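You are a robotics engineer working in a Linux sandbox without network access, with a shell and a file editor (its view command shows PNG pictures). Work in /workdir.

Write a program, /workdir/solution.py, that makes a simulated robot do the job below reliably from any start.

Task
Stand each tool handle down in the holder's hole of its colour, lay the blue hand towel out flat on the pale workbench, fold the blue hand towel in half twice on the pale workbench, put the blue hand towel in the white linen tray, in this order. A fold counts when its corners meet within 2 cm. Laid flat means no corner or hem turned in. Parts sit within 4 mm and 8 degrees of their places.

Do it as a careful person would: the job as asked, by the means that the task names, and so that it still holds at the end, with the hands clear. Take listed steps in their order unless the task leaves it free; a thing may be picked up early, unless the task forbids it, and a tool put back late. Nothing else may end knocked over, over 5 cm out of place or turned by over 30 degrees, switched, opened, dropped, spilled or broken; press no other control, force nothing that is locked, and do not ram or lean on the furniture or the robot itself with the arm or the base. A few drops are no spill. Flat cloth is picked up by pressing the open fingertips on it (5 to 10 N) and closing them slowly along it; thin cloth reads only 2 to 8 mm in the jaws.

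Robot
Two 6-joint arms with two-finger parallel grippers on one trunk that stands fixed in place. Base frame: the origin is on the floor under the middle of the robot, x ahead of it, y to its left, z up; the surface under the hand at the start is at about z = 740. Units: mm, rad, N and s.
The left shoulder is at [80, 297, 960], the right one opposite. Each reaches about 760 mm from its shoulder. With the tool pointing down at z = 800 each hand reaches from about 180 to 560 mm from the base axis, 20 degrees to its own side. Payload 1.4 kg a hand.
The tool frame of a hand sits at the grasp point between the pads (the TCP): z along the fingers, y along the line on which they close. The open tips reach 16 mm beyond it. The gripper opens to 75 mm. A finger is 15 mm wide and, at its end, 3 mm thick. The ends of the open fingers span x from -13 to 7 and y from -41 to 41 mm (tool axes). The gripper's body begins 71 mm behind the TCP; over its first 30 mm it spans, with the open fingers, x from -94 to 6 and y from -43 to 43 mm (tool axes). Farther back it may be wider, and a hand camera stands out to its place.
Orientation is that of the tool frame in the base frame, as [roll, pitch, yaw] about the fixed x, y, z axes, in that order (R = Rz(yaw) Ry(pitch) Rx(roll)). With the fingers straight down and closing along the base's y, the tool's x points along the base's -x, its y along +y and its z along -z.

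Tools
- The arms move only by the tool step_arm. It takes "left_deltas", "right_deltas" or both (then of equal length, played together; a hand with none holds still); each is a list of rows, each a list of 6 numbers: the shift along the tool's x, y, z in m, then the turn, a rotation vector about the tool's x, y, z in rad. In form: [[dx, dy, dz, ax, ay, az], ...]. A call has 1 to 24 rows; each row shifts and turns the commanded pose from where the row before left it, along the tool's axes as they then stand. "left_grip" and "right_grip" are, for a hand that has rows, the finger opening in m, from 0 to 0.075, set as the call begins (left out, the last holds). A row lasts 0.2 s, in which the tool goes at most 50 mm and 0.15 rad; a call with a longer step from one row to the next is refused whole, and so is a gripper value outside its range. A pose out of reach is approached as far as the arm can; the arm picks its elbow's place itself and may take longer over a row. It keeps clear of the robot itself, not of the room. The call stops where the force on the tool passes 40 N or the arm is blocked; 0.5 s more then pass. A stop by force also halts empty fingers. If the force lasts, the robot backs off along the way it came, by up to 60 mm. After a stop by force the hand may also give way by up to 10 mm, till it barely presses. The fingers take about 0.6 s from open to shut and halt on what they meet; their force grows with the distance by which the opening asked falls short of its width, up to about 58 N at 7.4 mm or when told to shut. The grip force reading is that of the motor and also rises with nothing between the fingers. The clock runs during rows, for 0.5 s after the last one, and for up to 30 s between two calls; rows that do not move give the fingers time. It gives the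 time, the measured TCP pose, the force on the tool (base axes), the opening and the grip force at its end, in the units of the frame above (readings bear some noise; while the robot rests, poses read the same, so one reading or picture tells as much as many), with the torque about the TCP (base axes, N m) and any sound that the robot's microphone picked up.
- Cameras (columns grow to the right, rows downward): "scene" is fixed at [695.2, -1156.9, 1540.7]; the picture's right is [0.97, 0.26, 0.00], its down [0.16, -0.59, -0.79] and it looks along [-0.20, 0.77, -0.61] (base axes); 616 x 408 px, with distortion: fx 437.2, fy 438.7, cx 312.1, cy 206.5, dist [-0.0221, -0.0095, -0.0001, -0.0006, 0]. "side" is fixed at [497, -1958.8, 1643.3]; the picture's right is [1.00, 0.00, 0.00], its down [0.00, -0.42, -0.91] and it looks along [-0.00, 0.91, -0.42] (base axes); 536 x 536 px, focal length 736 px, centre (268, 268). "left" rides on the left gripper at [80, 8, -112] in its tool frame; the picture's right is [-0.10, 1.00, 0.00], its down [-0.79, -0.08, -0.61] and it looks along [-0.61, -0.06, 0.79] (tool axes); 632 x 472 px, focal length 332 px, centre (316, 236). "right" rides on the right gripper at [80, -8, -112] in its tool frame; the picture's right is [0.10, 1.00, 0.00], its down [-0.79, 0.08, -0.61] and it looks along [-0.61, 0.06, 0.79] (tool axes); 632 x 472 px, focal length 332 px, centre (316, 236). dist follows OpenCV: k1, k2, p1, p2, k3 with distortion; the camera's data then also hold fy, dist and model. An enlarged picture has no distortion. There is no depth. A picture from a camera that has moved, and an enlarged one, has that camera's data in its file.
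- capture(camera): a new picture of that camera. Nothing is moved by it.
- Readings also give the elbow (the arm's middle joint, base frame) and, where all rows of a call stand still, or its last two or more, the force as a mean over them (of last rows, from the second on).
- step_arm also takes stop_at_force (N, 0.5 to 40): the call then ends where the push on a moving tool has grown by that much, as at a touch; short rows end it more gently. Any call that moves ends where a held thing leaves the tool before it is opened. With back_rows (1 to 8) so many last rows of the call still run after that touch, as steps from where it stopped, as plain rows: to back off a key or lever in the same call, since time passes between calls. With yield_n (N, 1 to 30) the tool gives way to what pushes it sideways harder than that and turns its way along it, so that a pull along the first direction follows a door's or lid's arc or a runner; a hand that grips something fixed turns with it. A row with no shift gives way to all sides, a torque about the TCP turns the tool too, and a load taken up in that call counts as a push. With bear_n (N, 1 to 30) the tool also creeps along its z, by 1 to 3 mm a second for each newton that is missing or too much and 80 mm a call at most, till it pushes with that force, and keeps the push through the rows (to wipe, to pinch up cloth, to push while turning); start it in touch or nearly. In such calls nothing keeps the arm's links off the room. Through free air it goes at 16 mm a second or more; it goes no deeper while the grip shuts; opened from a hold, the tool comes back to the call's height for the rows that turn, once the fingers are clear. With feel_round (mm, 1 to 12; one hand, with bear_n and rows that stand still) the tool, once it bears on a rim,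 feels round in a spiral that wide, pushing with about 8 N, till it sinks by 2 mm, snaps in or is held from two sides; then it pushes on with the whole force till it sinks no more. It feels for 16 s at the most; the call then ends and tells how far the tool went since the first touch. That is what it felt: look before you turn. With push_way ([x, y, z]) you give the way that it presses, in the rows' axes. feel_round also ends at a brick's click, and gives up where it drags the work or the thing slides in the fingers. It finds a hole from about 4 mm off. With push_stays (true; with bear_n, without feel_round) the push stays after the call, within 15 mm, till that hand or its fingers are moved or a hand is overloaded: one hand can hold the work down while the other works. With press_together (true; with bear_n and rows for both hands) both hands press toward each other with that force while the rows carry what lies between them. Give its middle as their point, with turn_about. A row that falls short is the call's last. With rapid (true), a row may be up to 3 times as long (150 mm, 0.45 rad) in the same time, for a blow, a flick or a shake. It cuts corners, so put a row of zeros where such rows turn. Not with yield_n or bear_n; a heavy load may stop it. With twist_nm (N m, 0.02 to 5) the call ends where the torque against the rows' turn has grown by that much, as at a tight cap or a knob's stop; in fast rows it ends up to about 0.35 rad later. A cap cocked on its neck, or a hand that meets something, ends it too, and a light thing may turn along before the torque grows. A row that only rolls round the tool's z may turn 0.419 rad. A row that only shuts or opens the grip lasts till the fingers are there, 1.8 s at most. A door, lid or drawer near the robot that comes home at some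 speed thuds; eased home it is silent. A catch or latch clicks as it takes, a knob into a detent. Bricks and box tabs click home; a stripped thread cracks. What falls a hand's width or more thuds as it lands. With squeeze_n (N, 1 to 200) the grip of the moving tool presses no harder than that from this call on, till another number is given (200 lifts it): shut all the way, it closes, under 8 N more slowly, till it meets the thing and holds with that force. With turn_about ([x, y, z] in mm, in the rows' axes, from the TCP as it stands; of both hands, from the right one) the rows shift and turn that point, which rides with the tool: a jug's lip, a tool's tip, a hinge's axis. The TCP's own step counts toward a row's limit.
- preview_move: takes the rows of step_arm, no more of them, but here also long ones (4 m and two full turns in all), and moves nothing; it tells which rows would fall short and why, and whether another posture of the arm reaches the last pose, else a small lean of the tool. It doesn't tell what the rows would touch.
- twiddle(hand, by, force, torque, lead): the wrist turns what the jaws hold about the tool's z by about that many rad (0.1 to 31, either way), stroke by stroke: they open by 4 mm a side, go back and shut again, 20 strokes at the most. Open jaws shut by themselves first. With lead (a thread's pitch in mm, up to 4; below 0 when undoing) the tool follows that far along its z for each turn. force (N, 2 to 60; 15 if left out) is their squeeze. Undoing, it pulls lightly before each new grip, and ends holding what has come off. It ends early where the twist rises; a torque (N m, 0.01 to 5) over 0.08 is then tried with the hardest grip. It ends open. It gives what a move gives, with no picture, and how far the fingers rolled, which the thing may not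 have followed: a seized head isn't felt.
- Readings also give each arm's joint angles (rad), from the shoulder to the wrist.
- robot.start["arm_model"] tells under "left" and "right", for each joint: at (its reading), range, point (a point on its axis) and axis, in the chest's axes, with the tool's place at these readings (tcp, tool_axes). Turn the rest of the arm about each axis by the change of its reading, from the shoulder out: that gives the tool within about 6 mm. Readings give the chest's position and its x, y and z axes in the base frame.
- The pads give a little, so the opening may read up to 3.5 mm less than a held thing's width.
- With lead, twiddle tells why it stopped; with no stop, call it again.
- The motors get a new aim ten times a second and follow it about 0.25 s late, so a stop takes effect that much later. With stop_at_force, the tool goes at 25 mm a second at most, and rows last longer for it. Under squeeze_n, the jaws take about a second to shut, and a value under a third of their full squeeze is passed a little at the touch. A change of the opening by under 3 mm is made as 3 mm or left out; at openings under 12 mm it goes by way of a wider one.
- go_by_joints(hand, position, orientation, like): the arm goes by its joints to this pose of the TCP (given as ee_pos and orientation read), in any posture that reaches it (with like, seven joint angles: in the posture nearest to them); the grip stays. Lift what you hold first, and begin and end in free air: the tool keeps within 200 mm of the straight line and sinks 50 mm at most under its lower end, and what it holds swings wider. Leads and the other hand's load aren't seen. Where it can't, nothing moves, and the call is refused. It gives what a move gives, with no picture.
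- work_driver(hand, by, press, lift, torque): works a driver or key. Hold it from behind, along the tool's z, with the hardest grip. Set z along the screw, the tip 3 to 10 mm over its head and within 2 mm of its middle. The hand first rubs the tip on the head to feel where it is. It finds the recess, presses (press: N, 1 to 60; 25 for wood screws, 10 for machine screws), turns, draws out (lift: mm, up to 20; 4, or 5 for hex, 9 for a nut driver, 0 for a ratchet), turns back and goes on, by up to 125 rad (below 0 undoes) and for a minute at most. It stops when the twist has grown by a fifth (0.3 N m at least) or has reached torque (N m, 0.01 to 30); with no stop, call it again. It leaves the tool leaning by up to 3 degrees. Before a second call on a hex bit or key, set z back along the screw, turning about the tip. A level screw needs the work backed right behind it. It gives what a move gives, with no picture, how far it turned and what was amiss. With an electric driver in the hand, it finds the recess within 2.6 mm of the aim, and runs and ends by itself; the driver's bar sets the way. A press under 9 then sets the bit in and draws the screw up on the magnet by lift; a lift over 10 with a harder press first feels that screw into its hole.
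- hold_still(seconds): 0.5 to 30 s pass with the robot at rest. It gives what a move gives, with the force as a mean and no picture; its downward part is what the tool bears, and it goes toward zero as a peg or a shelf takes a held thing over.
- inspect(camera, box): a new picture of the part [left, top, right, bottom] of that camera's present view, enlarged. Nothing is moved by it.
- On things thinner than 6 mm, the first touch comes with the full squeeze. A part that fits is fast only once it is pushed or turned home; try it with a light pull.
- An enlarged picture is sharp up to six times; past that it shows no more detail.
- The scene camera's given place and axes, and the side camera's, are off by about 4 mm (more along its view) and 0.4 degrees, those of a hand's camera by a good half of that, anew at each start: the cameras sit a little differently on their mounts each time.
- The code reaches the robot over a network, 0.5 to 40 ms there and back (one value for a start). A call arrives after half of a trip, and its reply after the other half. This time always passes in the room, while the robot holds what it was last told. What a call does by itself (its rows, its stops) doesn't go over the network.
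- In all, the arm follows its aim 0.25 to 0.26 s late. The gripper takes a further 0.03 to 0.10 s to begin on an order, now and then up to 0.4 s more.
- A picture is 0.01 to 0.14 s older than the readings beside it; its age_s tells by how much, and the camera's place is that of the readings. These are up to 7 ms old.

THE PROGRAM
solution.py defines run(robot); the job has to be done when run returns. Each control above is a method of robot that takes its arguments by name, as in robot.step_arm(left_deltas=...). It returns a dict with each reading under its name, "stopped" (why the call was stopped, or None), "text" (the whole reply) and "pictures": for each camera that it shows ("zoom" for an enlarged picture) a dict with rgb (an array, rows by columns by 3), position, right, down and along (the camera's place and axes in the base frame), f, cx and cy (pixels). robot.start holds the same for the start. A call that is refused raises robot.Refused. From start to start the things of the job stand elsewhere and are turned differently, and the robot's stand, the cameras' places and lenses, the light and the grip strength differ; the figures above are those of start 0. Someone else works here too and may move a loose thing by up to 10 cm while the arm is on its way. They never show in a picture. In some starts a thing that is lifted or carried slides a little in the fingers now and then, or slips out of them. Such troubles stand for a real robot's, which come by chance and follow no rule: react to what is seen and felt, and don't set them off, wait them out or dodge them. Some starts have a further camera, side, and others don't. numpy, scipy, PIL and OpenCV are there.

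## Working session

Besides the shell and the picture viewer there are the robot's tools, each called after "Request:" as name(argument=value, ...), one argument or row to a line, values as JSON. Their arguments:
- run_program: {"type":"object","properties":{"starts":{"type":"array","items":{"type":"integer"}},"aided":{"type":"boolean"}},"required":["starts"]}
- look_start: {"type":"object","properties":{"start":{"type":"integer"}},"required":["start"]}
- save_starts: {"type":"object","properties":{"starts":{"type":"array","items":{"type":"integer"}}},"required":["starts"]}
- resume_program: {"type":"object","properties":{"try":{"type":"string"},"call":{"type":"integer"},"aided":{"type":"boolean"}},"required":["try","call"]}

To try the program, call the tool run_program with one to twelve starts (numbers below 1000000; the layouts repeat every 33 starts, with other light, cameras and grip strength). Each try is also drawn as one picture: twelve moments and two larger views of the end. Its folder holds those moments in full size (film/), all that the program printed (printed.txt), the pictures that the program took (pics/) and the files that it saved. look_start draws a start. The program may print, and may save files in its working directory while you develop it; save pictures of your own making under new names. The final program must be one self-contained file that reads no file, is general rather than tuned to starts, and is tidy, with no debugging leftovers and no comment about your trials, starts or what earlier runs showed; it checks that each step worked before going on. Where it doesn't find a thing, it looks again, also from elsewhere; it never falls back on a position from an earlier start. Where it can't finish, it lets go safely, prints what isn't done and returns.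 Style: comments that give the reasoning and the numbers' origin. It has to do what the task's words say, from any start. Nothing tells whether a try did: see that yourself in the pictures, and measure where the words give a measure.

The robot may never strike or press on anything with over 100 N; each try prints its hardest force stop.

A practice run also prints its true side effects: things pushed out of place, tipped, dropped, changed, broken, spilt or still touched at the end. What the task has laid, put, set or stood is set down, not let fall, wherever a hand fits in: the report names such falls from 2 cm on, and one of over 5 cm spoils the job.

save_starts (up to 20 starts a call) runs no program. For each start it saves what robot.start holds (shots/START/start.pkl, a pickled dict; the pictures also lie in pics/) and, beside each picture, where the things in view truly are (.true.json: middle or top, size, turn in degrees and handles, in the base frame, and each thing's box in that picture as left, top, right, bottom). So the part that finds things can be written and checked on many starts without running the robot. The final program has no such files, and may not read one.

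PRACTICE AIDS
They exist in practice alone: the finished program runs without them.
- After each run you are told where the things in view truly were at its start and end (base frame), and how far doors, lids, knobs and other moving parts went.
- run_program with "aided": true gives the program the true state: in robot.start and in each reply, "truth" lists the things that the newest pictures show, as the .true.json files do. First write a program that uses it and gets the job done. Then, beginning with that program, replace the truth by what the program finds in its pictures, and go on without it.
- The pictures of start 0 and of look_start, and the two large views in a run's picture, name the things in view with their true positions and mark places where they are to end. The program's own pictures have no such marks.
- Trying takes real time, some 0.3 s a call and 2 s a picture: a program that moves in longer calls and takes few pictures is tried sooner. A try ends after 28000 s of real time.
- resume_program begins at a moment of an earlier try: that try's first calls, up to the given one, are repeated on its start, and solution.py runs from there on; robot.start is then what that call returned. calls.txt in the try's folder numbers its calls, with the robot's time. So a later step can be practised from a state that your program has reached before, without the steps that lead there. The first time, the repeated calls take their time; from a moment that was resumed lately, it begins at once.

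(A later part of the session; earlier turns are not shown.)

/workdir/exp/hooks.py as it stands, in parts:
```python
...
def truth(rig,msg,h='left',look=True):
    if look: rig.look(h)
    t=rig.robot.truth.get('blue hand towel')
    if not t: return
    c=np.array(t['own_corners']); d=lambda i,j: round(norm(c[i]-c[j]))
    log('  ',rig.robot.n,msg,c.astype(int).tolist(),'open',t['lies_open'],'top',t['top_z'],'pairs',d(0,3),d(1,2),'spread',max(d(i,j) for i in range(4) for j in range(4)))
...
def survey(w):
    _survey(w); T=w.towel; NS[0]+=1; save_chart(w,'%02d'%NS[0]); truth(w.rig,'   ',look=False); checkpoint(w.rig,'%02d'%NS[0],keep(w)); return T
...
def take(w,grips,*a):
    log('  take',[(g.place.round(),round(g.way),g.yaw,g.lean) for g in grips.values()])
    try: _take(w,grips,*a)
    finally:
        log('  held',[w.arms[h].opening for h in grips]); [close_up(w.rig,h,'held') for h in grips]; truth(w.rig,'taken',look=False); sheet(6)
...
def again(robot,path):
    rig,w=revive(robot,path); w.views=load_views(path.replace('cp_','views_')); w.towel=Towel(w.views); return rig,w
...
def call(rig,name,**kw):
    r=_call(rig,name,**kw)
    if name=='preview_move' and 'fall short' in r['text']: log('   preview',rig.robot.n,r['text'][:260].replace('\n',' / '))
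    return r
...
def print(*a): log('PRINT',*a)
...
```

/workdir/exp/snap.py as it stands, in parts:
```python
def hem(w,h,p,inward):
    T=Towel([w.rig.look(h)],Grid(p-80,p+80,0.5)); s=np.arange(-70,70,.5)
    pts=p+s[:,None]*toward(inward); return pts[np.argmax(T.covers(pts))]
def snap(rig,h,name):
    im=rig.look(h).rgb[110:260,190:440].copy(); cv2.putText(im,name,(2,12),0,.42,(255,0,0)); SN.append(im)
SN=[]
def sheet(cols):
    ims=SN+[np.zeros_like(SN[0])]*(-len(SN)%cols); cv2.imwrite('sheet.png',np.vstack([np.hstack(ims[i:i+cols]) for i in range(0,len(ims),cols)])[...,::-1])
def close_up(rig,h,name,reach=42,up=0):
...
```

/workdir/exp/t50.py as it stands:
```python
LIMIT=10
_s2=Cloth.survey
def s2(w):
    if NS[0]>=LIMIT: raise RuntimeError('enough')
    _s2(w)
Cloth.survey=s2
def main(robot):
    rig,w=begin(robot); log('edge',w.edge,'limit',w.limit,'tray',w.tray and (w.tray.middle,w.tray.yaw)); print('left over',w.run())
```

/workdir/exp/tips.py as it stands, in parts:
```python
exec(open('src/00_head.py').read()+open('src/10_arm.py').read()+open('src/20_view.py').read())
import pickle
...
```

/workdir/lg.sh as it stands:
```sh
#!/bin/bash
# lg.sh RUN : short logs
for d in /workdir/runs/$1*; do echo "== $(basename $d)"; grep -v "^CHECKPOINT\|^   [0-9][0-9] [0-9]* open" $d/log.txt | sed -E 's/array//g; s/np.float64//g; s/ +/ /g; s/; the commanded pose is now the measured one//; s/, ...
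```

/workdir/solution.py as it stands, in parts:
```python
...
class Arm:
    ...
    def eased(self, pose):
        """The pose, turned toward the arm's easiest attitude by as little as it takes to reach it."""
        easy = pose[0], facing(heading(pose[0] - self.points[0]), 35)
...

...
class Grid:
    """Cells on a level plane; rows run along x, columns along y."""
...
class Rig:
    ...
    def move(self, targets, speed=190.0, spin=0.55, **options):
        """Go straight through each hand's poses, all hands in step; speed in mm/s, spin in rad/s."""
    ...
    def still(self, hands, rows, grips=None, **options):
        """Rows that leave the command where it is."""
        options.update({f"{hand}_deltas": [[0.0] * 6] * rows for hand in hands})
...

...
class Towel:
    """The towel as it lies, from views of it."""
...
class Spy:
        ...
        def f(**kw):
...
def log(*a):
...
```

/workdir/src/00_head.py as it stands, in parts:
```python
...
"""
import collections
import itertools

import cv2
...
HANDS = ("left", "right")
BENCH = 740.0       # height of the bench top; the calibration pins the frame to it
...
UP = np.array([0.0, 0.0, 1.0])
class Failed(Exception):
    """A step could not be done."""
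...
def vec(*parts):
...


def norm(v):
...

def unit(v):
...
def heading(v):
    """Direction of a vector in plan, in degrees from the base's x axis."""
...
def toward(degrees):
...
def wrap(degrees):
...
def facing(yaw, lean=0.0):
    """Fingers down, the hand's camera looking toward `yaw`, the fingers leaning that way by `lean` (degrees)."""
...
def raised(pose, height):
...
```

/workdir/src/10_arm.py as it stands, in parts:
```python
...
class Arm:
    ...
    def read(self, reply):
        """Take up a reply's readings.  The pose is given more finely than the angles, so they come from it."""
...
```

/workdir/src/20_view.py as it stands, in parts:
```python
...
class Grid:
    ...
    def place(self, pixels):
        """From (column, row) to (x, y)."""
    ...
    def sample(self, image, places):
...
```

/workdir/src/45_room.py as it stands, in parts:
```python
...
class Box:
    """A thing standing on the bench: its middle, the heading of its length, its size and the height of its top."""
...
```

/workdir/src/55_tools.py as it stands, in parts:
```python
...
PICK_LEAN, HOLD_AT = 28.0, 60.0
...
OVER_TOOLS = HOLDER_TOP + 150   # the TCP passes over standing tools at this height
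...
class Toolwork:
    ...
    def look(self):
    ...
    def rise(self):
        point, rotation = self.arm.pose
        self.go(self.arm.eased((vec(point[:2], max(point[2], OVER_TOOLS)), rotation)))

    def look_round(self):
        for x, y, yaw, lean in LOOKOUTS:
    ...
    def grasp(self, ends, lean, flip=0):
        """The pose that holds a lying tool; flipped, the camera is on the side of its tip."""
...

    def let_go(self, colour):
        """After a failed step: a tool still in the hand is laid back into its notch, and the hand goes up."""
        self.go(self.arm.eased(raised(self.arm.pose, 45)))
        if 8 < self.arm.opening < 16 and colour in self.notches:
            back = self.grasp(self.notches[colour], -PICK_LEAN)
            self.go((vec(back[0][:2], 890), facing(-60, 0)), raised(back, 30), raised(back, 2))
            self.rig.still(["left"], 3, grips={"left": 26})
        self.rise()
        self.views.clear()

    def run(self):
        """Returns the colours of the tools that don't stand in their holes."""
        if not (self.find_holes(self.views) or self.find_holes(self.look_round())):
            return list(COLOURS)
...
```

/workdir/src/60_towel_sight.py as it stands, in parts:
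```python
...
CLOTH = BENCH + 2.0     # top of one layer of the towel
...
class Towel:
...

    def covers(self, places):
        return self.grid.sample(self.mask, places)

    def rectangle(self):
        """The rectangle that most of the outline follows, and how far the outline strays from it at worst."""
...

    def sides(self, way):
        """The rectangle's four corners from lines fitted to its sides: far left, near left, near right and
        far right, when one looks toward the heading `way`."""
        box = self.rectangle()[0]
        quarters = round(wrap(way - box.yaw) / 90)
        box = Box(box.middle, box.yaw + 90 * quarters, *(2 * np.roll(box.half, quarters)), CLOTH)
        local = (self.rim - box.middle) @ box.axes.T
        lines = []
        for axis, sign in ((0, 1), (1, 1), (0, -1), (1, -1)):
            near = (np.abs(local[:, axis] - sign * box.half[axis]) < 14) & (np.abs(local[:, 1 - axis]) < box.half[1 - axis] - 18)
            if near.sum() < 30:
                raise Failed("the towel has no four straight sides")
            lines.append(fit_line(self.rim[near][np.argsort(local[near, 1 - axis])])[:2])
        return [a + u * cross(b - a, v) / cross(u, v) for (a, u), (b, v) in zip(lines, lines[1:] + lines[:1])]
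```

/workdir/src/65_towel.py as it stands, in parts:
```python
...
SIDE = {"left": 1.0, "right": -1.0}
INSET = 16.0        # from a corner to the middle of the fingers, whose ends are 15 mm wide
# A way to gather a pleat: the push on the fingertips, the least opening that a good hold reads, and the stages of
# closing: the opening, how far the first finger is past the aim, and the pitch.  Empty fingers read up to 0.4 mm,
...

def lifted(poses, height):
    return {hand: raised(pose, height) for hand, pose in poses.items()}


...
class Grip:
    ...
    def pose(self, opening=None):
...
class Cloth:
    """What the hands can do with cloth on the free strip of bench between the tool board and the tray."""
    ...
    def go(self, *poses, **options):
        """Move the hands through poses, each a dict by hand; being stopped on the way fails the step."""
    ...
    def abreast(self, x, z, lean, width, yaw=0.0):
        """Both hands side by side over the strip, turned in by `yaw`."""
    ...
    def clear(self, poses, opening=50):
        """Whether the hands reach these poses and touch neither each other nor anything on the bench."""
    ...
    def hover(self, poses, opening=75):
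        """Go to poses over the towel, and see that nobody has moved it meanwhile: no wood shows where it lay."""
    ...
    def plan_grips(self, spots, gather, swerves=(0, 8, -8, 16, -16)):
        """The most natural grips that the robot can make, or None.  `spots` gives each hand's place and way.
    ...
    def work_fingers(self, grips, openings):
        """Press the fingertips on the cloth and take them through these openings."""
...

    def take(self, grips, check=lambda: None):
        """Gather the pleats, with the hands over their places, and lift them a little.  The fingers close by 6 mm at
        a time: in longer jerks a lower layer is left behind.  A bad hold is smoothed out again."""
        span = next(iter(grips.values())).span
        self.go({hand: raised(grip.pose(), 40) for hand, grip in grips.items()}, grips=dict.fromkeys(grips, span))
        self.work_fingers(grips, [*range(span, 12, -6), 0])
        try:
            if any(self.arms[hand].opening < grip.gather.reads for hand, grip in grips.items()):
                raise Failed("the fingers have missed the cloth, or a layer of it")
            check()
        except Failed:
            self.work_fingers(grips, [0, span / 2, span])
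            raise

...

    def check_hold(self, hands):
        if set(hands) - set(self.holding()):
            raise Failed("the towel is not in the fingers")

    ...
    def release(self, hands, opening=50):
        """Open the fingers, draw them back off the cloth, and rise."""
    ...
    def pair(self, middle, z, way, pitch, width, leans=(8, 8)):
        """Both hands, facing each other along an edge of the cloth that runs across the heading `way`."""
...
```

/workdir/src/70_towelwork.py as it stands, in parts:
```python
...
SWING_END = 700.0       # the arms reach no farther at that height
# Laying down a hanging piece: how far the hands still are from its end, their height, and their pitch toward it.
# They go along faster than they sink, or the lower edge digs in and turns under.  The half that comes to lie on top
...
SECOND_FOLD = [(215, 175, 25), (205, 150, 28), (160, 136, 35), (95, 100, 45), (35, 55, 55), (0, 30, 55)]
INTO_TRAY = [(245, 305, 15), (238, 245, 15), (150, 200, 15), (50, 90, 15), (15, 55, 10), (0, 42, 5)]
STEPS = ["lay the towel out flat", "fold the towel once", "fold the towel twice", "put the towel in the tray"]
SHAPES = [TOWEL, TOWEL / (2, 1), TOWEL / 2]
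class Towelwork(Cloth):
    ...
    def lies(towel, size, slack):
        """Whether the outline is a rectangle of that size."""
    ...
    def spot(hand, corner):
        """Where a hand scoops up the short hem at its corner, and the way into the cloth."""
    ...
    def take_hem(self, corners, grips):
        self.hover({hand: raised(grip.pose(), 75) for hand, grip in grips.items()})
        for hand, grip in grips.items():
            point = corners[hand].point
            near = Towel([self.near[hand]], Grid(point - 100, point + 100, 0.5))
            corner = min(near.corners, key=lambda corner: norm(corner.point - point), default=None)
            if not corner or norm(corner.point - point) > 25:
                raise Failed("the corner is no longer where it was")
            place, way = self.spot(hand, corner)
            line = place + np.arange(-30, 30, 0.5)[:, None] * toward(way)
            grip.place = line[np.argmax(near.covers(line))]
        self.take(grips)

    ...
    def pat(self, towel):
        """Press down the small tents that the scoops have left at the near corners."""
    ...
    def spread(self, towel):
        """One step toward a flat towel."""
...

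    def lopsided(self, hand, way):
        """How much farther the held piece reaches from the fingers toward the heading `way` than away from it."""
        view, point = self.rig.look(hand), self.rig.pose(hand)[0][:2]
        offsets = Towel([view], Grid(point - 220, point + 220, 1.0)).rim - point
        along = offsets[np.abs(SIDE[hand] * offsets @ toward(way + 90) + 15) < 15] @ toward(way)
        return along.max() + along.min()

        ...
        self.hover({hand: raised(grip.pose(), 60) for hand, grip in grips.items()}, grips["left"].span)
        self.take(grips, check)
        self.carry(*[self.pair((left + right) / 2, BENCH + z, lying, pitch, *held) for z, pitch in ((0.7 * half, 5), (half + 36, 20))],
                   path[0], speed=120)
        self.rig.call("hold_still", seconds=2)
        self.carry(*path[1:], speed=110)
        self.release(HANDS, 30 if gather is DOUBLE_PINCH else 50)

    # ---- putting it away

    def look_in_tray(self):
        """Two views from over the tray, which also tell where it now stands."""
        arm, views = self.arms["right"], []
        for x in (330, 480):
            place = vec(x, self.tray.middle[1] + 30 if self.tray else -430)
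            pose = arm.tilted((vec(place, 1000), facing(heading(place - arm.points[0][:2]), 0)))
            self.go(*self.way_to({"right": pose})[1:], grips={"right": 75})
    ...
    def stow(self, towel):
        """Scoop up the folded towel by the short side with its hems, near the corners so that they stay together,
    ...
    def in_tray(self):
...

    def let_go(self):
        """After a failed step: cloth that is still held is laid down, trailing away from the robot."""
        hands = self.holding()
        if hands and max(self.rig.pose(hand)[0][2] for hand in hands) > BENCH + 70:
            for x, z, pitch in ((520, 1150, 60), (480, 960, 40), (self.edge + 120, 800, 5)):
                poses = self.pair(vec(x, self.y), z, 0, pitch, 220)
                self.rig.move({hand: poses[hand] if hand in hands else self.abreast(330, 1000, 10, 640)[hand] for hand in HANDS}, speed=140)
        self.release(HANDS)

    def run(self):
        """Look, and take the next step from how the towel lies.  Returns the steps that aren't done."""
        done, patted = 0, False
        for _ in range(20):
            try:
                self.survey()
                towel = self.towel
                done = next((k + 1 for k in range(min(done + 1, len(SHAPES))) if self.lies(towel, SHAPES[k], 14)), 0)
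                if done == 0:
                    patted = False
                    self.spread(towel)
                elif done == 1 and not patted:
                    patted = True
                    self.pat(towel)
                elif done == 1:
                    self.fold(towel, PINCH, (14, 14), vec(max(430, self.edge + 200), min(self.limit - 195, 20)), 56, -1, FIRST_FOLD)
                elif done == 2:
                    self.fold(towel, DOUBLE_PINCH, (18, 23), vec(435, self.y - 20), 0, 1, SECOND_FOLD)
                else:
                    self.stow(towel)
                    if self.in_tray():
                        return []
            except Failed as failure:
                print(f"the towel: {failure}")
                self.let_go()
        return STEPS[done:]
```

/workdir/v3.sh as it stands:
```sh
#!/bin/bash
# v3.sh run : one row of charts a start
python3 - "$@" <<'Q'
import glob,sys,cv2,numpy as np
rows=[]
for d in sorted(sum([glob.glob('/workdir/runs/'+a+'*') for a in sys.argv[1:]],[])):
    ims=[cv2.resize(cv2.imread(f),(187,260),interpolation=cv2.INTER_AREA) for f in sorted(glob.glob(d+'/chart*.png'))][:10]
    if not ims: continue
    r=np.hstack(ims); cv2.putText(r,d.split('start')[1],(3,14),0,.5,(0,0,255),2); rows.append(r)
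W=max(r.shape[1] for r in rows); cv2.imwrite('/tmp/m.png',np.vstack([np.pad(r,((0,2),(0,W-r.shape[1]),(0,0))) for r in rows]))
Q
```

```bash
cd /workdir; cp -r src /tmp/src_1340; python3 - <<'Q'
import re
p='src/60_towel_sight.py'; s=open(p).read()
i=s.index('    def sides(self, way):')
s=s[:i]+'''    def sides(self, way):
        """The rectangle's four corners: far left, near left, near right and far right, when one looks toward the
        heading `way`.  The hems may be bowed, so each corner comes from the stretches right beside it."""
        box = self.rectangle()[0]
        quarters = round(wrap(way - box.yaw) / 90)
        box = Box(box.middle, box.yaw + 90 * quarters, *(2 * np.roll(box.half, quarters)), CLOTH)
        corners = []
        for signs in np.array([(1, 1), (-1, 1), (-1, -1), (1, -1)]):
            inward = box.half - signs * ((self.rim - box.middle) @ box.axes.T)
            beside = (np.abs(inward) < 20) & (np.abs(inward[:, ::-1] - 33) < 18)
            offsets = [np.median(inward[beside[:, axis], axis]) if beside[:, axis].any() else 0 for axis in range(2)]
            corners.append(box.middle + signs * (box.half - offsets) @ box.axes)
        return corners
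'''
s=s.replace('''    def covers(self, places):
        return self.grid.sample(self.mask, places)
''','''    def border(self, place, way):
        """Where a line toward the heading `way` enters the towel near this place."""
        line = place + np.arange(-30, 30, 0.5)[:, None] * toward(way)
        return line[np.argmax(self.grid.sample(self.mask, line))]
''')
open(p,'w').write(s)
p='src/70_towelwork.py'; s=open(p).read()
s=s.replace('''            place, way = self.spot(hand, corner)
            line = place + np.arange(-30, 30, 0.5)[:, None] * toward(way)
            grip.place = line[np.argmax(near.covers(line))]
''','''            grip.place = near.border(*self.spot(hand, corner))
''')
open(p,'w').write(s)
Q
grep -n "covers" src/*.py exp/hooks.py exp/snap.py; ./lg.sh 119_start408 220; ./lg.sh 119_start411 220 | sed -n 12,30p
```

```text
src/30_rig.py:12:        self.gripper = {hand: None for hand in HANDS}       # the pixels that the open gripper covers
src/50_tool_sight.py:63:        # Seen at a slant, the rim of a round end covers more than its middle does.
src/60_towel_sight.py:25:    """Which cells of the level plane z have that colour, and which are seen at all.  What stands up covers too
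exp/snap.py:3:    pts=p+s[:,None]*toward(inward); return pts[np.argmax(T.covers(pts))]
== 119_start408
PRINT calibrated: pictures agree within 1.23 mm
tools left [] 147
edge 189.0 limit 186.46172541265133
 157 [[438, -85], [466, -171, 789], [339, -223], [176, -31, 734]] open 0.35 top 802.0 pairs 268 145 spread 327
 179 [[438, -86], [465, -170, 789], [219, -131], [360, 124]] open 0.38 top 792.0 pairs 224 254 spread 316
 preview 180 right (row 24: the arm would meet the robot's body; short by 14.0 mm and 0.0 rad; no clear posture reaches the last pose from here; it does with the tool turned by [-0.244, 0.087, 0.0] rad about the base axe
 take [(([356., 113.]), -45, -90.0, 8), (([ 230., -113.]), -17, 90.0, 0)]
 held [2.3, 2.8]
 199 taken [[438, -86], [465, -170, 789], [226, -126, 767], [355, 119, 762]] open 0.39 top 791.0 pairs 222 244 spread 310
 220 [[690, 139], [691, -151], [225, -158], [227, 137]] open 0.98 top 753.0 pairs 463 466 spread 552
 241 [[690, 139], [691, -151], [217, -158], [216, 136]] open 0.99 top 746.0 pairs 474 474 spread 559
 take [(([459., 125.]), 0, -90.0, 8), (([ 459., -138.]), 0, 90.0, 8)]
 held [2.1, 2.1]
 261 taken [[665, 142], [667, -148], [235, -160], [233, 135]] open 0.92 top 771.0 pairs 432 432 spread 525
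 276 [[248, -34], [501, -177], [496, -191], [242, -41]] open 0.51 top 756.0 pairs 9 15 spread 295
 take [(([482., 72.]), -30, -90.0, 0), (([387., -95.]), -30, 90.0, 24)]
 ! 289 ['stopped in row 3 (left hand): the held thing left the tool']
 ! 293 ['stops so far: 1', 'stopped in row 3 (right hand): the arm was blocked']
PRINT lopsided [-3, 0]
 held [3.0, 3.2]
 300 taken [[266, -46], [498, -170], [492, -181], [261, -52]] open 0.45 top 771.0 pairs 8 13 spread 265
 315 [[505, -140], [504, -144], [493, -156], [498, -148]] open 0.27 top 766.0 pairs 11 17 spread 20
 tray [ 392.6 -410.6] -10
 320 tray [[505, -140], [504, -144], [493, -156], [498, -148]] open 0.27 top 766.0 pairs 11 17 spread 20
 take [(([ 452., -151.]), 86, 270.0, 8)]
 ! 333 ['stops so far: 1', 'stopped in row 2 (right hand): the held thing left the tool']
 held [8.3]
 341 taken [[480, -145, 757], [478, -138, 756], [473, -146], [473, -143, 754]] open 0.24 top 767.0 pairs 8 14 spread 14
 tray [ 392.6 -410.6] -10
 352 tray [[256, -455], [253, -452, 750], [242, -439], [254, -445]] open 0.26 top 773.0 pairs 10 17 spread 21
PRINT left over []
 take [(([477., 69.]), 0, -90.0, 8), (([ 477., -196.]), 0, 90.0, 8)]
 held [2.1, 1.8]
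 259 taken [[699, 82], [690, -212], [271, -216], [263, 83]] open 0.92 top 762.0 pairs 436 419 spread 522
 275 [[263, -78], [521, -220], [506, -238], [252, -81]] open 0.51 top 758.0 pairs 11 23 spread 303
 take [(([490., 24.]), -31, -90.0, 0), (([ 388., -142.]), -31, 90.0, 24)]
 ! 293 ['stopped in row 3 (left hand): the held thing left the tool']
PRINT lopsided [16, -8]
 held [2.4, 3.5]
 301 taken [[274, -70], [485, -225], [454, -235], [266, -69]] open 0.45 top 775.0 pairs 8 33 spread 269
 316 [[520, -196], [520, -198], [496, -223], [512, -202]] open 0.27 top 766.0 pairs 10 35 spread 36
 take [(([365., -7.]), -8, -90.0, 13), (([ 361., -192.]), -4, 90.0, 18)]
 ! 330 ['stopped in row 3 (left hand): the held thing left the tool']
 held [6.6, 8.4]
 335 taken [[507, -185], [507, -186], [471, -216], [500, -191]] open 0.25 top 784.0 pairs 9 47 spread 48
 352 [[535, 111], [548, 72], [369, -186], [402, -154]] open 0.4 top 779.0 pairs 297 314 spread 340
PRINT the towel: no short hem lies free
 365 [[535, 111], [548, 72], [369, -186], [402, -154]] open 0.4 top 779.0 pairs 297 314 spread 340
PRINT the towel: no short hem lies free
 378 [[535, 111], [548, 72], [369, -186], [402, -154]] open 0.4 top 779.0 pairs 297 314 spread 340
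```

```bash
cd /workdir; ./v3.sh 119; ./lg.sh 112 160 | grep -E "take |pairs|==|PRINT" | cut -c1-150 | head -80
```

```text
== 112_start399
PRINT calibrated: pictures agree within 0.77 mm
 34 [[438, -85], [466, -171, 789], [339, -223], [176, -31, 734]] open 0.35 top 802.0 pairs 268 145 spread 327
 57 [[438, -87], [465, -169, 789], [276, -171], [325, 117]] open 0.35 top 791.0 pairs 233 195 spread 322
 take [(([319., 94.]), -26, -90.0, 8), (([ 271., -159.]), 10, 90.0, 8)]
 75 taken [[438, -87], [465, -169, 789], [277, -169, 767], [320, 118, 762]] open 0.34 top 791.0 pairs 237 189 spread 323
 96 [[698, 135], [702, -154], [235, -164], [235, 132]] open 1.0 top 754.0 pairs 463 467 spread 551
 116 [[698, 135], [702, -154], [235, -164], [235, 132]] open 1.0 top 754.0 pairs 463 467 spread 551
 take [(([465., 110.]), 0, -90.0, 8), (([ 463., -153.]), 0, 90.0, 8)]
 137 taken [[673, 134], [676, -156], [250, -167], [243, 130]] open 0.92 top 766.0 pairs 430 426 spread 519
 152 [[258, -39], [515, -177], [514, -186], [252, -46]] open 0.51 top 758.0 pairs 9 9 spread 297
 take [(([485., 64.]), -29, -90.0, 8), (([ 393., -104.]), -29, 90.0, 18)]
PRINT lopsided [3, 1]
 175 taken [[274, -52], [489, -168], [485, -176], [270, -59]] open 0.43 top 791.0 pairs 8 9 spread 245
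 190 [[512, -141], [517, -141], [514, -151], [511, -146]] open 0.27 top 768.0 pairs 5 11 spread 11
 195 tray [[512, -141], [517, -141], [514, -151], [511, -146]] open 0.27 top 768.0 pairs 5 11 spread 11
 take [(([ 461., -160.]), 89, 270.0, 8)]
 213 taken [[490, -126, 755], [491, -122, 757], [495, -130, 754], [492, -131, 752]] open 0.25 top 773.0 pairs 6 9 spread 10
 224 tray [[512, -432], [312, -462], [285, -464], [439, -420]] open 0.27 top 790.0 pairs 74 27 spread 229
PRINT EXC RuntimeError('enough') [('main', 1881), ('run', 1640), ('s2', 1877)]
== 112_start404
PRINT calibrated: pictures agree within 0.93 mm
 34 [[438, -135], [466, -221, 789], [339, -273], [176, -81, 734]] open 0.35 top 802.0 pairs 268 145 spread 327
PRINT the towel: the left hand can't reach [ 226. -116. 807.]
 48 [[438, -135], [466, -221, 789], [339, -273], [176, -81, 734]] open 0.35 top 802.0 pairs 268 145 spread 327
 71 [[438, -137], [465, -219, 789], [242, -210], [333, 68]] open 0.37 top 792.0 pairs 230 228 spread 320
 take [(([323., 58.]), -31, -90.0, 8), (([ 242., -189.]), -4, 90.0, 8)]
 91 taken [[438, -137], [466, -220, 789], [249, -209, 770], [330, 68, 761]] open 0.36 top 791.0 pairs 233 218 spread 320
 112 [[706, 76], [700, -215], [235, -211], [239, 85]] open 0.99 top 755.0 pairs 467 465 spread 552
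 131 [[706, 76], [700, -215], [229, -211], [231, 85]] open 1.0 top 747.0 pairs 475 471 spread 557
 take [(([465., 69.]), -1, -90.0, 8), (([ 462., -194.]), -1, 90.0, 8)]
 149 taken [[682, 78], [677, -213], [246, -211], [252, 86]] open 0.92 top 769.0 pairs 430 431 spread 523
 164 [[256, -84], [509, -230], [507, -242], [250, -92]] open 0.51 top 756.0 pairs 10 12 spread 298
 take [(([485., 24.]), -29, -90.0, 13), (([ 390., -145.]), -29, 90.0, 13)]
PRINT lopsided [9, -2]
 190 taken [[268, -91], [498, -220], [468, -228], [270, -111]] open 0.46 top 794.0 pairs 20 31 spread 264
 205 [[448, -4], [609, -27], [508, -205], [512, -199]] open 0.35 top 775.0 pairs 205 205 spread 210
 take [(([368., 11.]), -10, -90.0, 8), (([ 363., -182.]), -3, 90.0, 13)]
 221 taken [[444, -5], [600, -15], [466, -210], [481, -206]] open 0.34 top 777.0 pairs 204 237 spread 237
PRINT the towel: out of reach
 238 [[395, 20], [474, 105], [375, -183], [381, -174]] open 0.34 top 783.0 pairs 195 305 spread 305
PRINT the towel: no short hem lies free
PRINT EXC RuntimeError('enough') [('main', 1881), ('run', 1640), ('s2', 1877)]
== 112_start405
PRINT calibrated: pictures agree within 0.93 mm
 34 [[488, -135], [516, -221, 789], [389, -273], [226, -81, 734]] open 0.35 top 802.0 pairs 268 145 spread 327
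PRINT the towel: the left hand can't reach [407. -1. 832.]
 60 [[488, -136], [516, -221, 789], [267, -166], [412, 88]] open 0.39 top 791.0 pairs 237 259 spread 329
 take [(([393., 75.]), -47, -90.0, 8), (([ 266., -151.]), -19, 90.0, 8)]
 81 taken [[488, -135], [516, -221, 789], [271, -165, 764], [395, 92, 762]] open 0.38 top 790.0 pairs 246 253 spread 337
 102 [[718, 76], [712, -214], [247, -209], [252, 85]] open 0.99 top 754.0 pairs 466 465 spread 551
 122 [[718, 76], [712, -214], [238, -208], [247, 85]] open 1.0 top 747.0 pairs 471 474 spread 558
 take [(([477., 62.]), -1, -90.0, 8), (([ 471., -202.]), -1, 90.0, 8)]
 143 taken [[699, 77], [692, -216], [255, -209], [268, 87]] open 0.92 top 764.0 pairs 431 437 spread 528
 158 [[257, -88], [513, -233], [511, -240], [255, -92]] open 0.51 top 755.0 pairs 4 7 spread 296
 take [(([486., 18.]), -29, -90.0, 13), (([ 392., -151.]), -29, 90.0, 13)]
PRINT lopsided [-11, -2]
 182 taken [[274, -106], [494, -223], [469, -221], [279, -112]] open 0.43 top 793.0 pairs 8 25 spread 249
 197 [[520, -195], [520, -199], [503, -206], [511, -198]] open 0.27 top 762.0 pairs 10 18 spread 20
 202 tray [[520, -195], [520, -199], [503, -206], [511, -198]] open 0.27 top 762.0 pairs 10 18 spread 20
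 take [(([ 465., -210.]), 90, 270.0, 8)]
 221 taken [[507, -184, 757], [509, -177, 767], [493, -171, 761], [508, -183, 750]] open 0.26 top 779.0 pairs 7 18 spread 22
 232 tray [[510, -506, 761], [326, -566], [316, -549], [421, -508]] open 0.26 top 788.0 pairs 90 20 spread 199
PRINT left over []
== 112_start407
PRINT calibrated: pictures agree within 0.89 mm
 34 [[438, -35], [466, -121, 789], [339, -173], [176, 19, 734]] open 0.35 top 802.0 pairs 268 145 spread 327
PRINT the towel: the fingers can't get at the towel to draw it
 51 [[438, -35], [466, -121, 789], [339, -173], [176, 19, 734]] open 0.35 top 802.0 pairs 268 145 spread 327
PRINT the towel: the fingers can't get at the towel to draw it
 67 [[438, -35], [466, -121, 789], [339, -173], [176, 19, 734]] open 0.35 top 802.0 pairs 268 145 spread 327
PRINT the towel: the fingers can't get at the towel to draw it
 83 [[438, -35], [466, -121, 789], [339, -173], [176, 19, 734]] open 0.35 top 802.0 pairs 268 145 spread 327
PRINT the towel: the fingers can't get at the towel to draw it
 99 [[438, -35], [466, -121, 789], [339, -173], [176, 19, 734]] open 0.35 top 802.0 pairs 268 145 spread 327
PRINT the towel: the fingers can't get at the towel to draw it
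 115 [[438, -35], [466, -121, 789], [339, -173], [176, 19, 734]] open 0.35 top 802.0 pairs 268 145 spread 327
PRINT the towel: the fingers can't get at the towel to draw it
 131 [[438, -35], [466, -121, 789], [339, -173], [176, 19, 734]] open 0.35 top 802.0 pairs 268 145 spread 327
PRINT the towel: the fingers can't get at the towel to draw it
```

View /tmp/m.png

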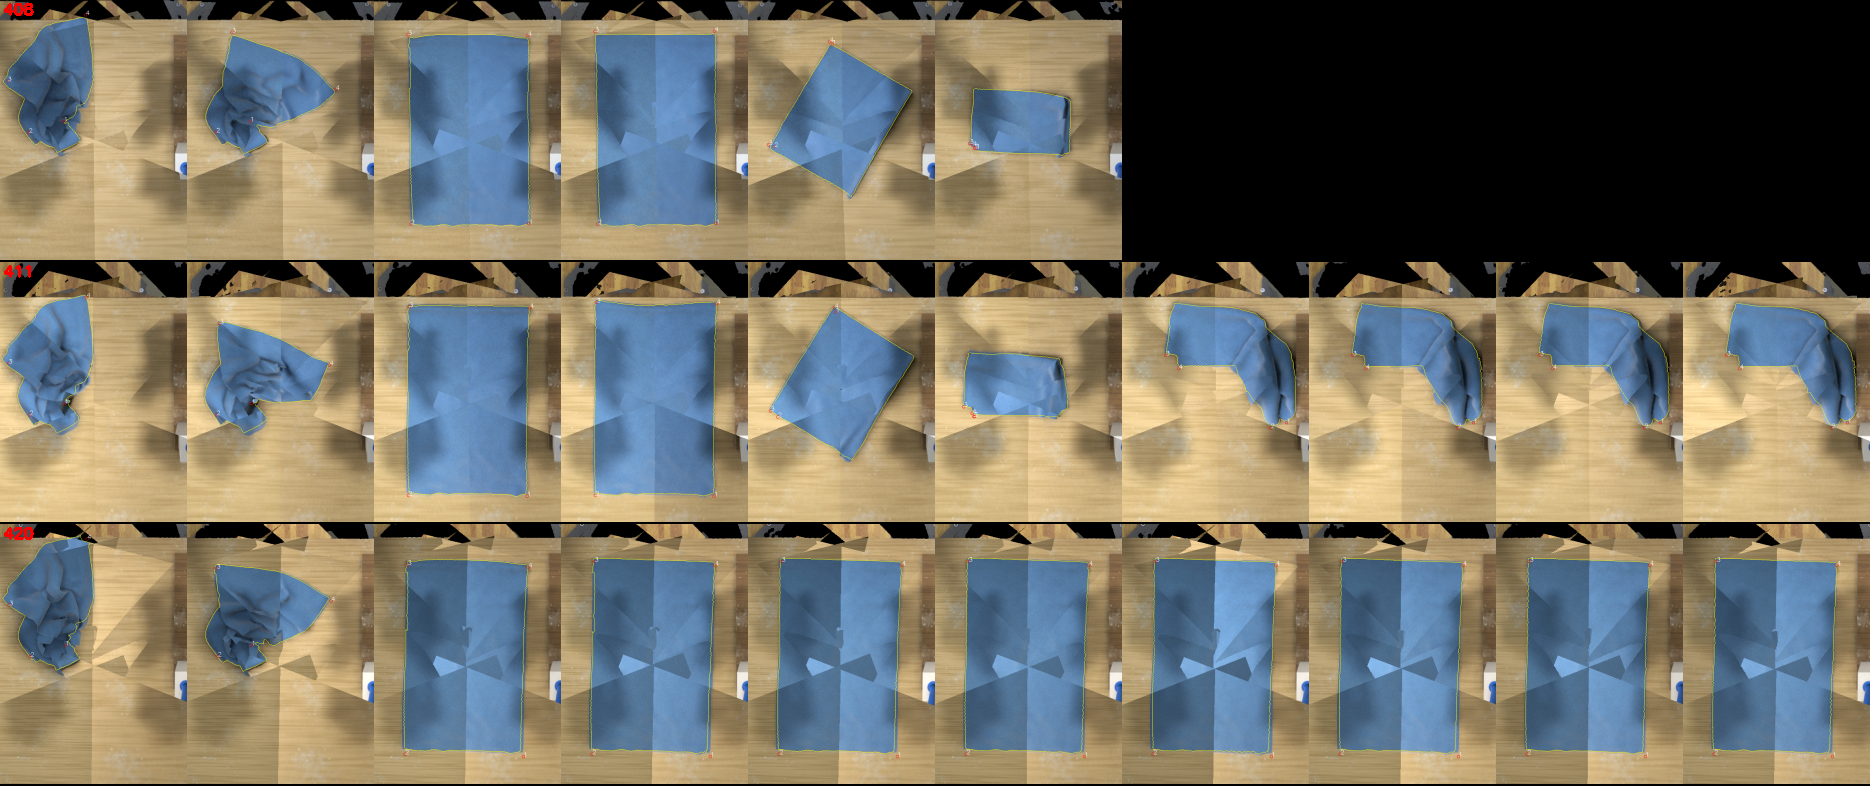

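```bash
cd /workdir; cat runs/121_start405/log.txt | cut -c1-230; cat runs/120_start405/log.txt | cut -c1-230
```

```text
  take [(array([477.,  62.]), -1, -90.0, 8), (array([ 471., -202.]), -1, 90.0, 8)]
    fingers 36.9@5/37.5@6 29.4@7/29.7@9 23.4@9/23.7@9 17.7@10/18.0@10 12.9@10/13.2@11 2.1@10/2.7@10 2.1@-2/2.7@-2
  held [2.1, 2.7]
   143 taken [[698, 79, 741], [693, -215, 741], [253, -207, 741], [268, 89, 741]] open 0.93 top 765.0 pairs 430 440 spread 529
   ! 145 ['left hand out of reach, approached as far as the arm can: row 14 (row 14: the arm would meet the other arm; short by 6.0 mm and 0.017 rad)']
    147 old hang near-far (along,across,z) left [-10.5   1.3   5. ] right [-10.5  -5.9   3. ] z [769. 765. 768. 774.] pitch [-10, 5]
    150 old touch near-far (along,across,z) left [-8.6 -3.4  0. ] right [-10.8  -3.7   0. ] z [741. 741. 741. 741.] pitch [-10, 5]
    153 old LAID near-far (along,across,z) left [-7.2 -3.6  0. ] right [-8.6 -3.4  0. ] z [741. 741. 741. 741.] pitch [-10, 14]
    157 p30 hang near-far (along,across,z) left [-1.9  1.1  7. ] right [-7.8 -2.8  6. ] z [755. 768. 774. 762.] pitch [-29, -6]
    160 p30 touch near-far (along,across,z) left [-10.5  -2.3   0. ] right [-12.7  -2.6   0. ] z [741. 741. 741. 741.] pitch [-29, -3]
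    163 p30 LAID near-far (along,across,z) left [-5.5 -2.5  0. ] right [-8.6 -3.4  0. ] z [741. 741. 741. 741.] pitch [-12, 14]
    167 p50 hang near-far (along,across,z) left [-2.5  1.9 10. ] right [-10.8  -0.1   7. ] z [757. 778. 785. 767.] pitch [-47, -17]
    170 p50 touch near-far (along,across,z) left [-8.9 -1.2  0. ] right [-12.7  -2.6   0. ] z [741. 741. 741. 741.] pitch [-49, -11]
    173 p50 LAID near-far (along,across,z) left [-7.2 -3.6  0. ] right [-8.8 -4.8  0. ] z [741. 741. 741. 741.] pitch [-12, 14]
    177 p70 hang near-far (along,across,z) left [-3.4  8.6 14. ] right [-8.6  3.8  8. ] z [762. 780. 788. 776.] pitch [-64, -24]
    180 p70 touch near-far (along,across,z) left [-3.6  3.6  0. ] right [-8.6  3.8  0. ] z [741. 741. 741. 741.] pitch [-68, -17]
    183 p70 LAID near-far (along,across,z) left [-1.1  1.7  2. ] right [-8.9  2.4  0. ] z [741. 741. 741. 743.] pitch [-13, 14]
    187 p-15 hang near-far (along,across,z) left [-5.8 -0.3  3. ] right [-13.  -4.   2.] z [758. 780. 782. 761.] pitch [5, 22]
    190 p-15 touch near-far (along,across,z) left [-11.1  -5.1   0. ] right [-9.7 -5.3  0. ] z [741. 741. 741. 741.] pitch [15, 20]
    193 p-15 LAID near-far (along,across,z) left [-9.4 -3.9  0. ] right [-10.2  -4.5   0. ] z [741. 741. 741. 741.] pitch [-8, 14]
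  take [(array([477.,  62.]), -1, -90.0, 8), (array([ 471., -202.]), -1, 90.0, 8)]
  held [37.2, 37.5]
   151 taken [[716, 66, 741], [693, -223, 741], [255, -210, 741], [263, 85, 741]] open 0.95 top 753.0 pairs 453 438 spread 537
PRINT EXC Failed('the fingers have missed the cloth, or a layer of it') [('main', 1913), ('fold1', 1900), ('take', 1864), ('take', 1401)]
```

```bash
cd /workdir; python3 - <<'Q'
p='src/70_towelwork.py'; s=open(p).read()
old=s[s.index('    def lopsided(self, hand, way):'):s.index('    # ---- putting it away')]
new='''    def fold(self, towel, fold, middle):
        """Fold the piece across its length.  Taken up by the middle of its long sides, the two halves hang side by
        side.  They are laid down together about `middle`."""
        far_left, near_left, near_right, far_right = towel.sides(towel.rectangle()[0].yaw)
        left, right = (far_left + near_left) / 2, (far_right + near_right) / 2
        half, across = (norm(far_left - near_left) + norm(far_right - near_right)) / 4, unit(left - right)
        lying = heading(across) - 90
        spots = {hand: (towel.border(place, lying - 90 * SIDE[hand]) - SIDE[hand] * inset * across + shift * toward(lying), lying)
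                 for hand, place, inset, shift in zip(HANDS, (left, right), fold.insets, fold.shifts)}
        grips = self.plan_grips(spots, fold.gather, swerves=(0,)) or self.plan_grips(spots, fold.gather)
        if not grips:
            raise Failed("the hands can't get at the towel to fold it")
        left, right = (grip.place for grip in grips.values())
        held = norm(left - right) + 3, [grip.lean for grip in grips.values()]
        path = [self.pair(middle + fold.sign * (short + 15 - half / 2) * toward(fold.way), BENCH + z, fold.way, fold.sign * pitch, *held)
                for short, z, pitch in fold.laying]
        self.hover({hand: raised(grip.pose(), 60) for hand, grip in grips.items()}, grips["left"].span)
        self.take(grips)
        self.carry(*[self.pair((left + right) / 2, BENCH + z, lying, pitch, *held) for z, pitch in ((0.7 * half, 5), (half + 36, 20))],
                   path[0], speed=120)
        self.rig.call("hold_still", seconds=2)
        self.carry(*path[1:], speed=110)
        self.release(HANDS, fold.opening)

'''
s=s.replace(old,new)
old=s[s.index('# Laying down a hanging piece'):s.index('INTO_TRAY =')]
new='''# A fold: how the pleats are gathered, each hand's way in from the side and along from the middle, the heading toward
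# which (sign 1) or from which (-1) the halves trail, how they are laid, and how far the fingers then open.
# Laying goes by how far the hands still are from its end, their height, and their pitch toward the trailing cloth.
# They go along faster than they sink, or the lower edge digs in and turns under.  The half that comes to lie on top
# goes round the inside of the bend and gains some millimetres, the fewer the more the fingers point along the cloth.
Fold = collections.namedtuple("Fold", "gather insets shifts way sign laying opening")
# The first fold is turned as it hangs, so that the hands can face each other across it for the second.
FIRST_FOLD = Fold(PINCH, (14, 14), (-2, -3.5), 56, -1,
                  [(264, 270, 5), (250, 245, 10), (151, 196, 10), (50, 85, 10), (15, 50, 10), (0, 35, 10)], 50)
SECOND_FOLD = Fold(DOUBLE_PINCH, (15, 22), (0, 0), 0, 1,
                   [(215, 175, 25), (205, 150, 28), (160, 136, 35), (95, 100, 45), (35, 55, 55), (0, 30, 55)], 30)
'''
s=s.replace(old,new)
old=s[s.index('    def let_go(self):'):]
new='''    def let_go(self):
        """After a failed step: cloth that is still held is laid down, trailing away from the robot."""
        hands = self.holding()
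        with contextlib.suppress(Failed):
            if hands and max(self.rig.pose(hand)[0][2] for hand in hands) > BENCH + 70:
                for x, z, pitch in ((520, 1150, 60), (480, 960, 40), (self.edge + 120, 800, 5)):
                    poses = self.pair(vec(x, self.y), z, 0, pitch, 220)
                    self.rig.move({hand: poses[hand] if hand in hands else self.abreast(330, 1000, 10, 640)[hand] for hand in HANDS}, speed=140)
        with contextlib.suppress(Failed):
            self.release(HANDS)

    def run(self):
        """Look, and take the next step from how the towel lies.  Returns the steps that aren't done."""
        done, patted, failures = 0, False, 0
        for _ in range(20):
            try:
                self.survey()
                towel = self.towel
                uneven = done >= 2 and self.lies(towel, SHAPES[2], 45) and not self.lies(towel, SHAPES[2], 14)
                done = 3 if uneven else next((k + 1 for k in range(min(done + 1, 3)) if self.lies(towel, SHAPES[k], 14)), 0)
                if done == 0:
                    patted = False
                    self.spread(towel)
                elif done == 1 and not patted:
                    patted = True
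                    self.pat(towel)
                elif done == 1:
                    self.fold(towel, FIRST_FOLD, vec(max(425, self.edge + 200), min(self.limit - 217, 0)))
                elif done == 2:
                    self.fold(towel, SECOND_FOLD, vec(435, self.y - 20))
                else:
                    self.stow(towel)
                    if self.in_tray():
                        return STEPS[2:3] if uneven else []
                failures = 0
            except Failed as failure:
                print(f"the towel: {failure}")
                self.let_go()
                failures += 1
                if failures == 4:
                    break
        return STEPS[done:]
'''
s=s.replace(old,new)
open(p,'w').write(s)

p='src/65_towel.py'; s=open(p).read()
old=s[s.index('# A way to gather a pleat'):s.index('def lifted')]
new='''# A way to gather a pleat: the push on the fingertips, the least opening that a good hold reads in the left and the
# right hand, and the stages of closing: the opening, how far the first finger is past the aim, and the pitch.
# Empty fingers read up to 0.4 mm, a pleat of one layer about 2, of two layers 3 to 4 and of four layers 7 or more.
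Gather = collections.namedtuple("Gather", "push reads stages")
# A scoop takes up a hem with a pleat only 15 mm high, which falls open again; a higher one topples and tucks the
# hem in.  One finger starts on the bench beside the hem, the other on the cloth, and they meet half way.
SCOOP = Gather(8, (1.2, 1.2), [(37, -4, 2.5), (0, 14.5, 3.5)])
# The folded towel is 4 mm thick.  The pitch just makes up for that, so the first finger pushes all four hems.
STACK = Gather(15, (5.5, 5.5), [(52, -6, 4), (34, 9, 6), (16, 18, 9), (0, 26, 9)])
# In a pinch both fingers are on the cloth.  A second layer buckles with the first only under a firm push, and needs
# a higher pleat to reach between the pads.  The left hand is at the first fold, where the layers hang together anyway.
PINCH = Gather(8, (1.2, 1.2), [(37, -18.5, 0), (0, 0, 0)])
DOUBLE_PINCH = Gather(22, (1.2, 2.7), [(43, -21.5, 0), (0, 0, 0)])


'''
s=s.replace(old,new)
old=s[s.index('    def take(self, grips'):s.index('    def check_hold')]
new='''    def take(self, grips):
        """Gather the pleats, with the hands over their places, and lift them a little.  The fingers close by 6 mm at
        a time: in longer jerks a lower layer is left behind.  A bad hold is smoothed out again."""
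        span = next(iter(grips.values())).span
        self.go({hand: raised(grip.pose(), 40) for hand, grip in grips.items()}, grips=dict.fromkeys(grips, span))
        self.work_fingers(grips, [*range(span, 12, -6), 0])
        if any(self.arms[hand].opening < grip.gather.reads[HANDS.index(hand)] for hand, grip in grips.items()):
            self.work_fingers(grips, [0, span / 2, span])
            raise Failed("the fingers have missed the cloth, or a layer of it")

    def holding(self):
        return [hand for hand in HANDS if min(SCOOP.reads) < self.arms[hand].opening < 16]

'''
s=s.replace(old,new)
open(p,'w').write(s)
p='src/00_head.py'; s=open(p).read()
s=s.replace('import collections\n','import collections\nimport contextlib\n'); open(p,'w').write(s)

p='src/55_tools.py'; s=open(p).read()
old=s[s.index('    def let_go(self, colour):'):s.index('    def run(self):')]
new='''    def let_go(self, colour):
        """After a failed step: a tool still in the hand is laid back into its notch, and the hand goes up."""
        with contextlib.suppress(Failed):
            self.go(self.arm.eased(raised(self.arm.pose, 45)))
        if 8 < self.arm.opening < 16 and colour in self.notches:
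            back = self.grasp(self.notches[colour], -PICK_LEAN)
            with contextlib.suppress(Failed):
                self.go((vec(back[0][:2], 890), facing(-60, 0)), raised(back, 30), raised(back, 2))
            self.rig.still(["left"], 3, grips={"left": 26})
        self.rise()
        self.views.clear()

'''
s=s.replace(old,new)
s=s.replace('''        point, rotation = self.arm.pose
        self.go(self.arm.eased((vec(point[:2], max(point[2], OVER_TOOLS)), rotation)))
''','''        point, rotation = self.arm.pose
        with contextlib.suppress(Failed):
            self.go(self.arm.eased((vec(point[:2], max(point[2], OVER_TOOLS)), rotation)))
''')
open(p,'w').write(s)
Q
cat >> exp/hooks.py <<'Q'
def lopsided(self, hand, way):
    view, point = self.rig.look(hand), self.rig.pose(hand)[0][:2]
    offsets = Towel([view], Grid(point - 220, point + 220, 1.0)).rim - point
    along = offsets[np.abs(SIDE[hand] * offsets @ toward(way + 90) + 15) < 15] @ toward(way)
    return round(along.max() + along.min()) if len(along) else None
_take2=Cloth.take
def take2(w,grips):
    _take2(w,grips); g=next(iter(grips.values()))
    if g.gather is DOUBLE_PINCH: log('  lopsided',[lopsided(w,h,g.way) for h in HANDS])
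Cloth.take=take2
def mism(rig,way,msg,pairs=((3,0),(2,1))):
    rig.look('right'); c=np.array(rig.robot.truth['blue hand towel']['own_corners']); A=np.array([vec(toward(way),0),vec(toward(way+90),0),UP])
    log('   ',rig.robot.n,msg,*[(A@(c[i]-c[j])).round().astype(int) for i,j in pairs],'pitch',[round(float(np.degrees(np.arcsin(rig.pose(h)[1][:2,2]@toward(way))))) for h in HANDS])
_fold=Towelwork.fold
def fold(w,towel,f,middle):
    n=[0]; pairs=((3,0),(2,1)) if f.gather is PINCH else ((3,0),(1,0),(2,0))
    def carry(*a,**k):
        Cloth.carry(w,*a,**k); n[0]+=1; mism(w.rig,f.way,['hang','laid'][n[0]-1],pairs)
    w.carry=carry
    try: _fold(w,towel,f,middle)
    finally: del w.carry
Towelwork.fold=fold
Q
sed -i "s/    rig,w=begin(robot); log/    rig,w=begin(robot); stand_tools(w); log/" exp/t50.py
./build.sh exp/snap.py exp/hooks.py exp/t50.py; python3 -m pyflakes solution.py 2>/dev/null | head; grep -n "print" src/*.py
```

```text
src/40_calib.py:142:    print(f"calibrated: pictures agree within {misfit:.2f} mm")
src/55_tools.py:283:                    print(f"the {colour} tool: {failure}")
src/70_towelwork.py:233:                print(f"the towel: {failure}")
src/90_run.py:15:        print(f"stopped: {failure}")
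src/90_run.py:16:    print("not done: " + "; ".join(undone) if undone else "all done")
```

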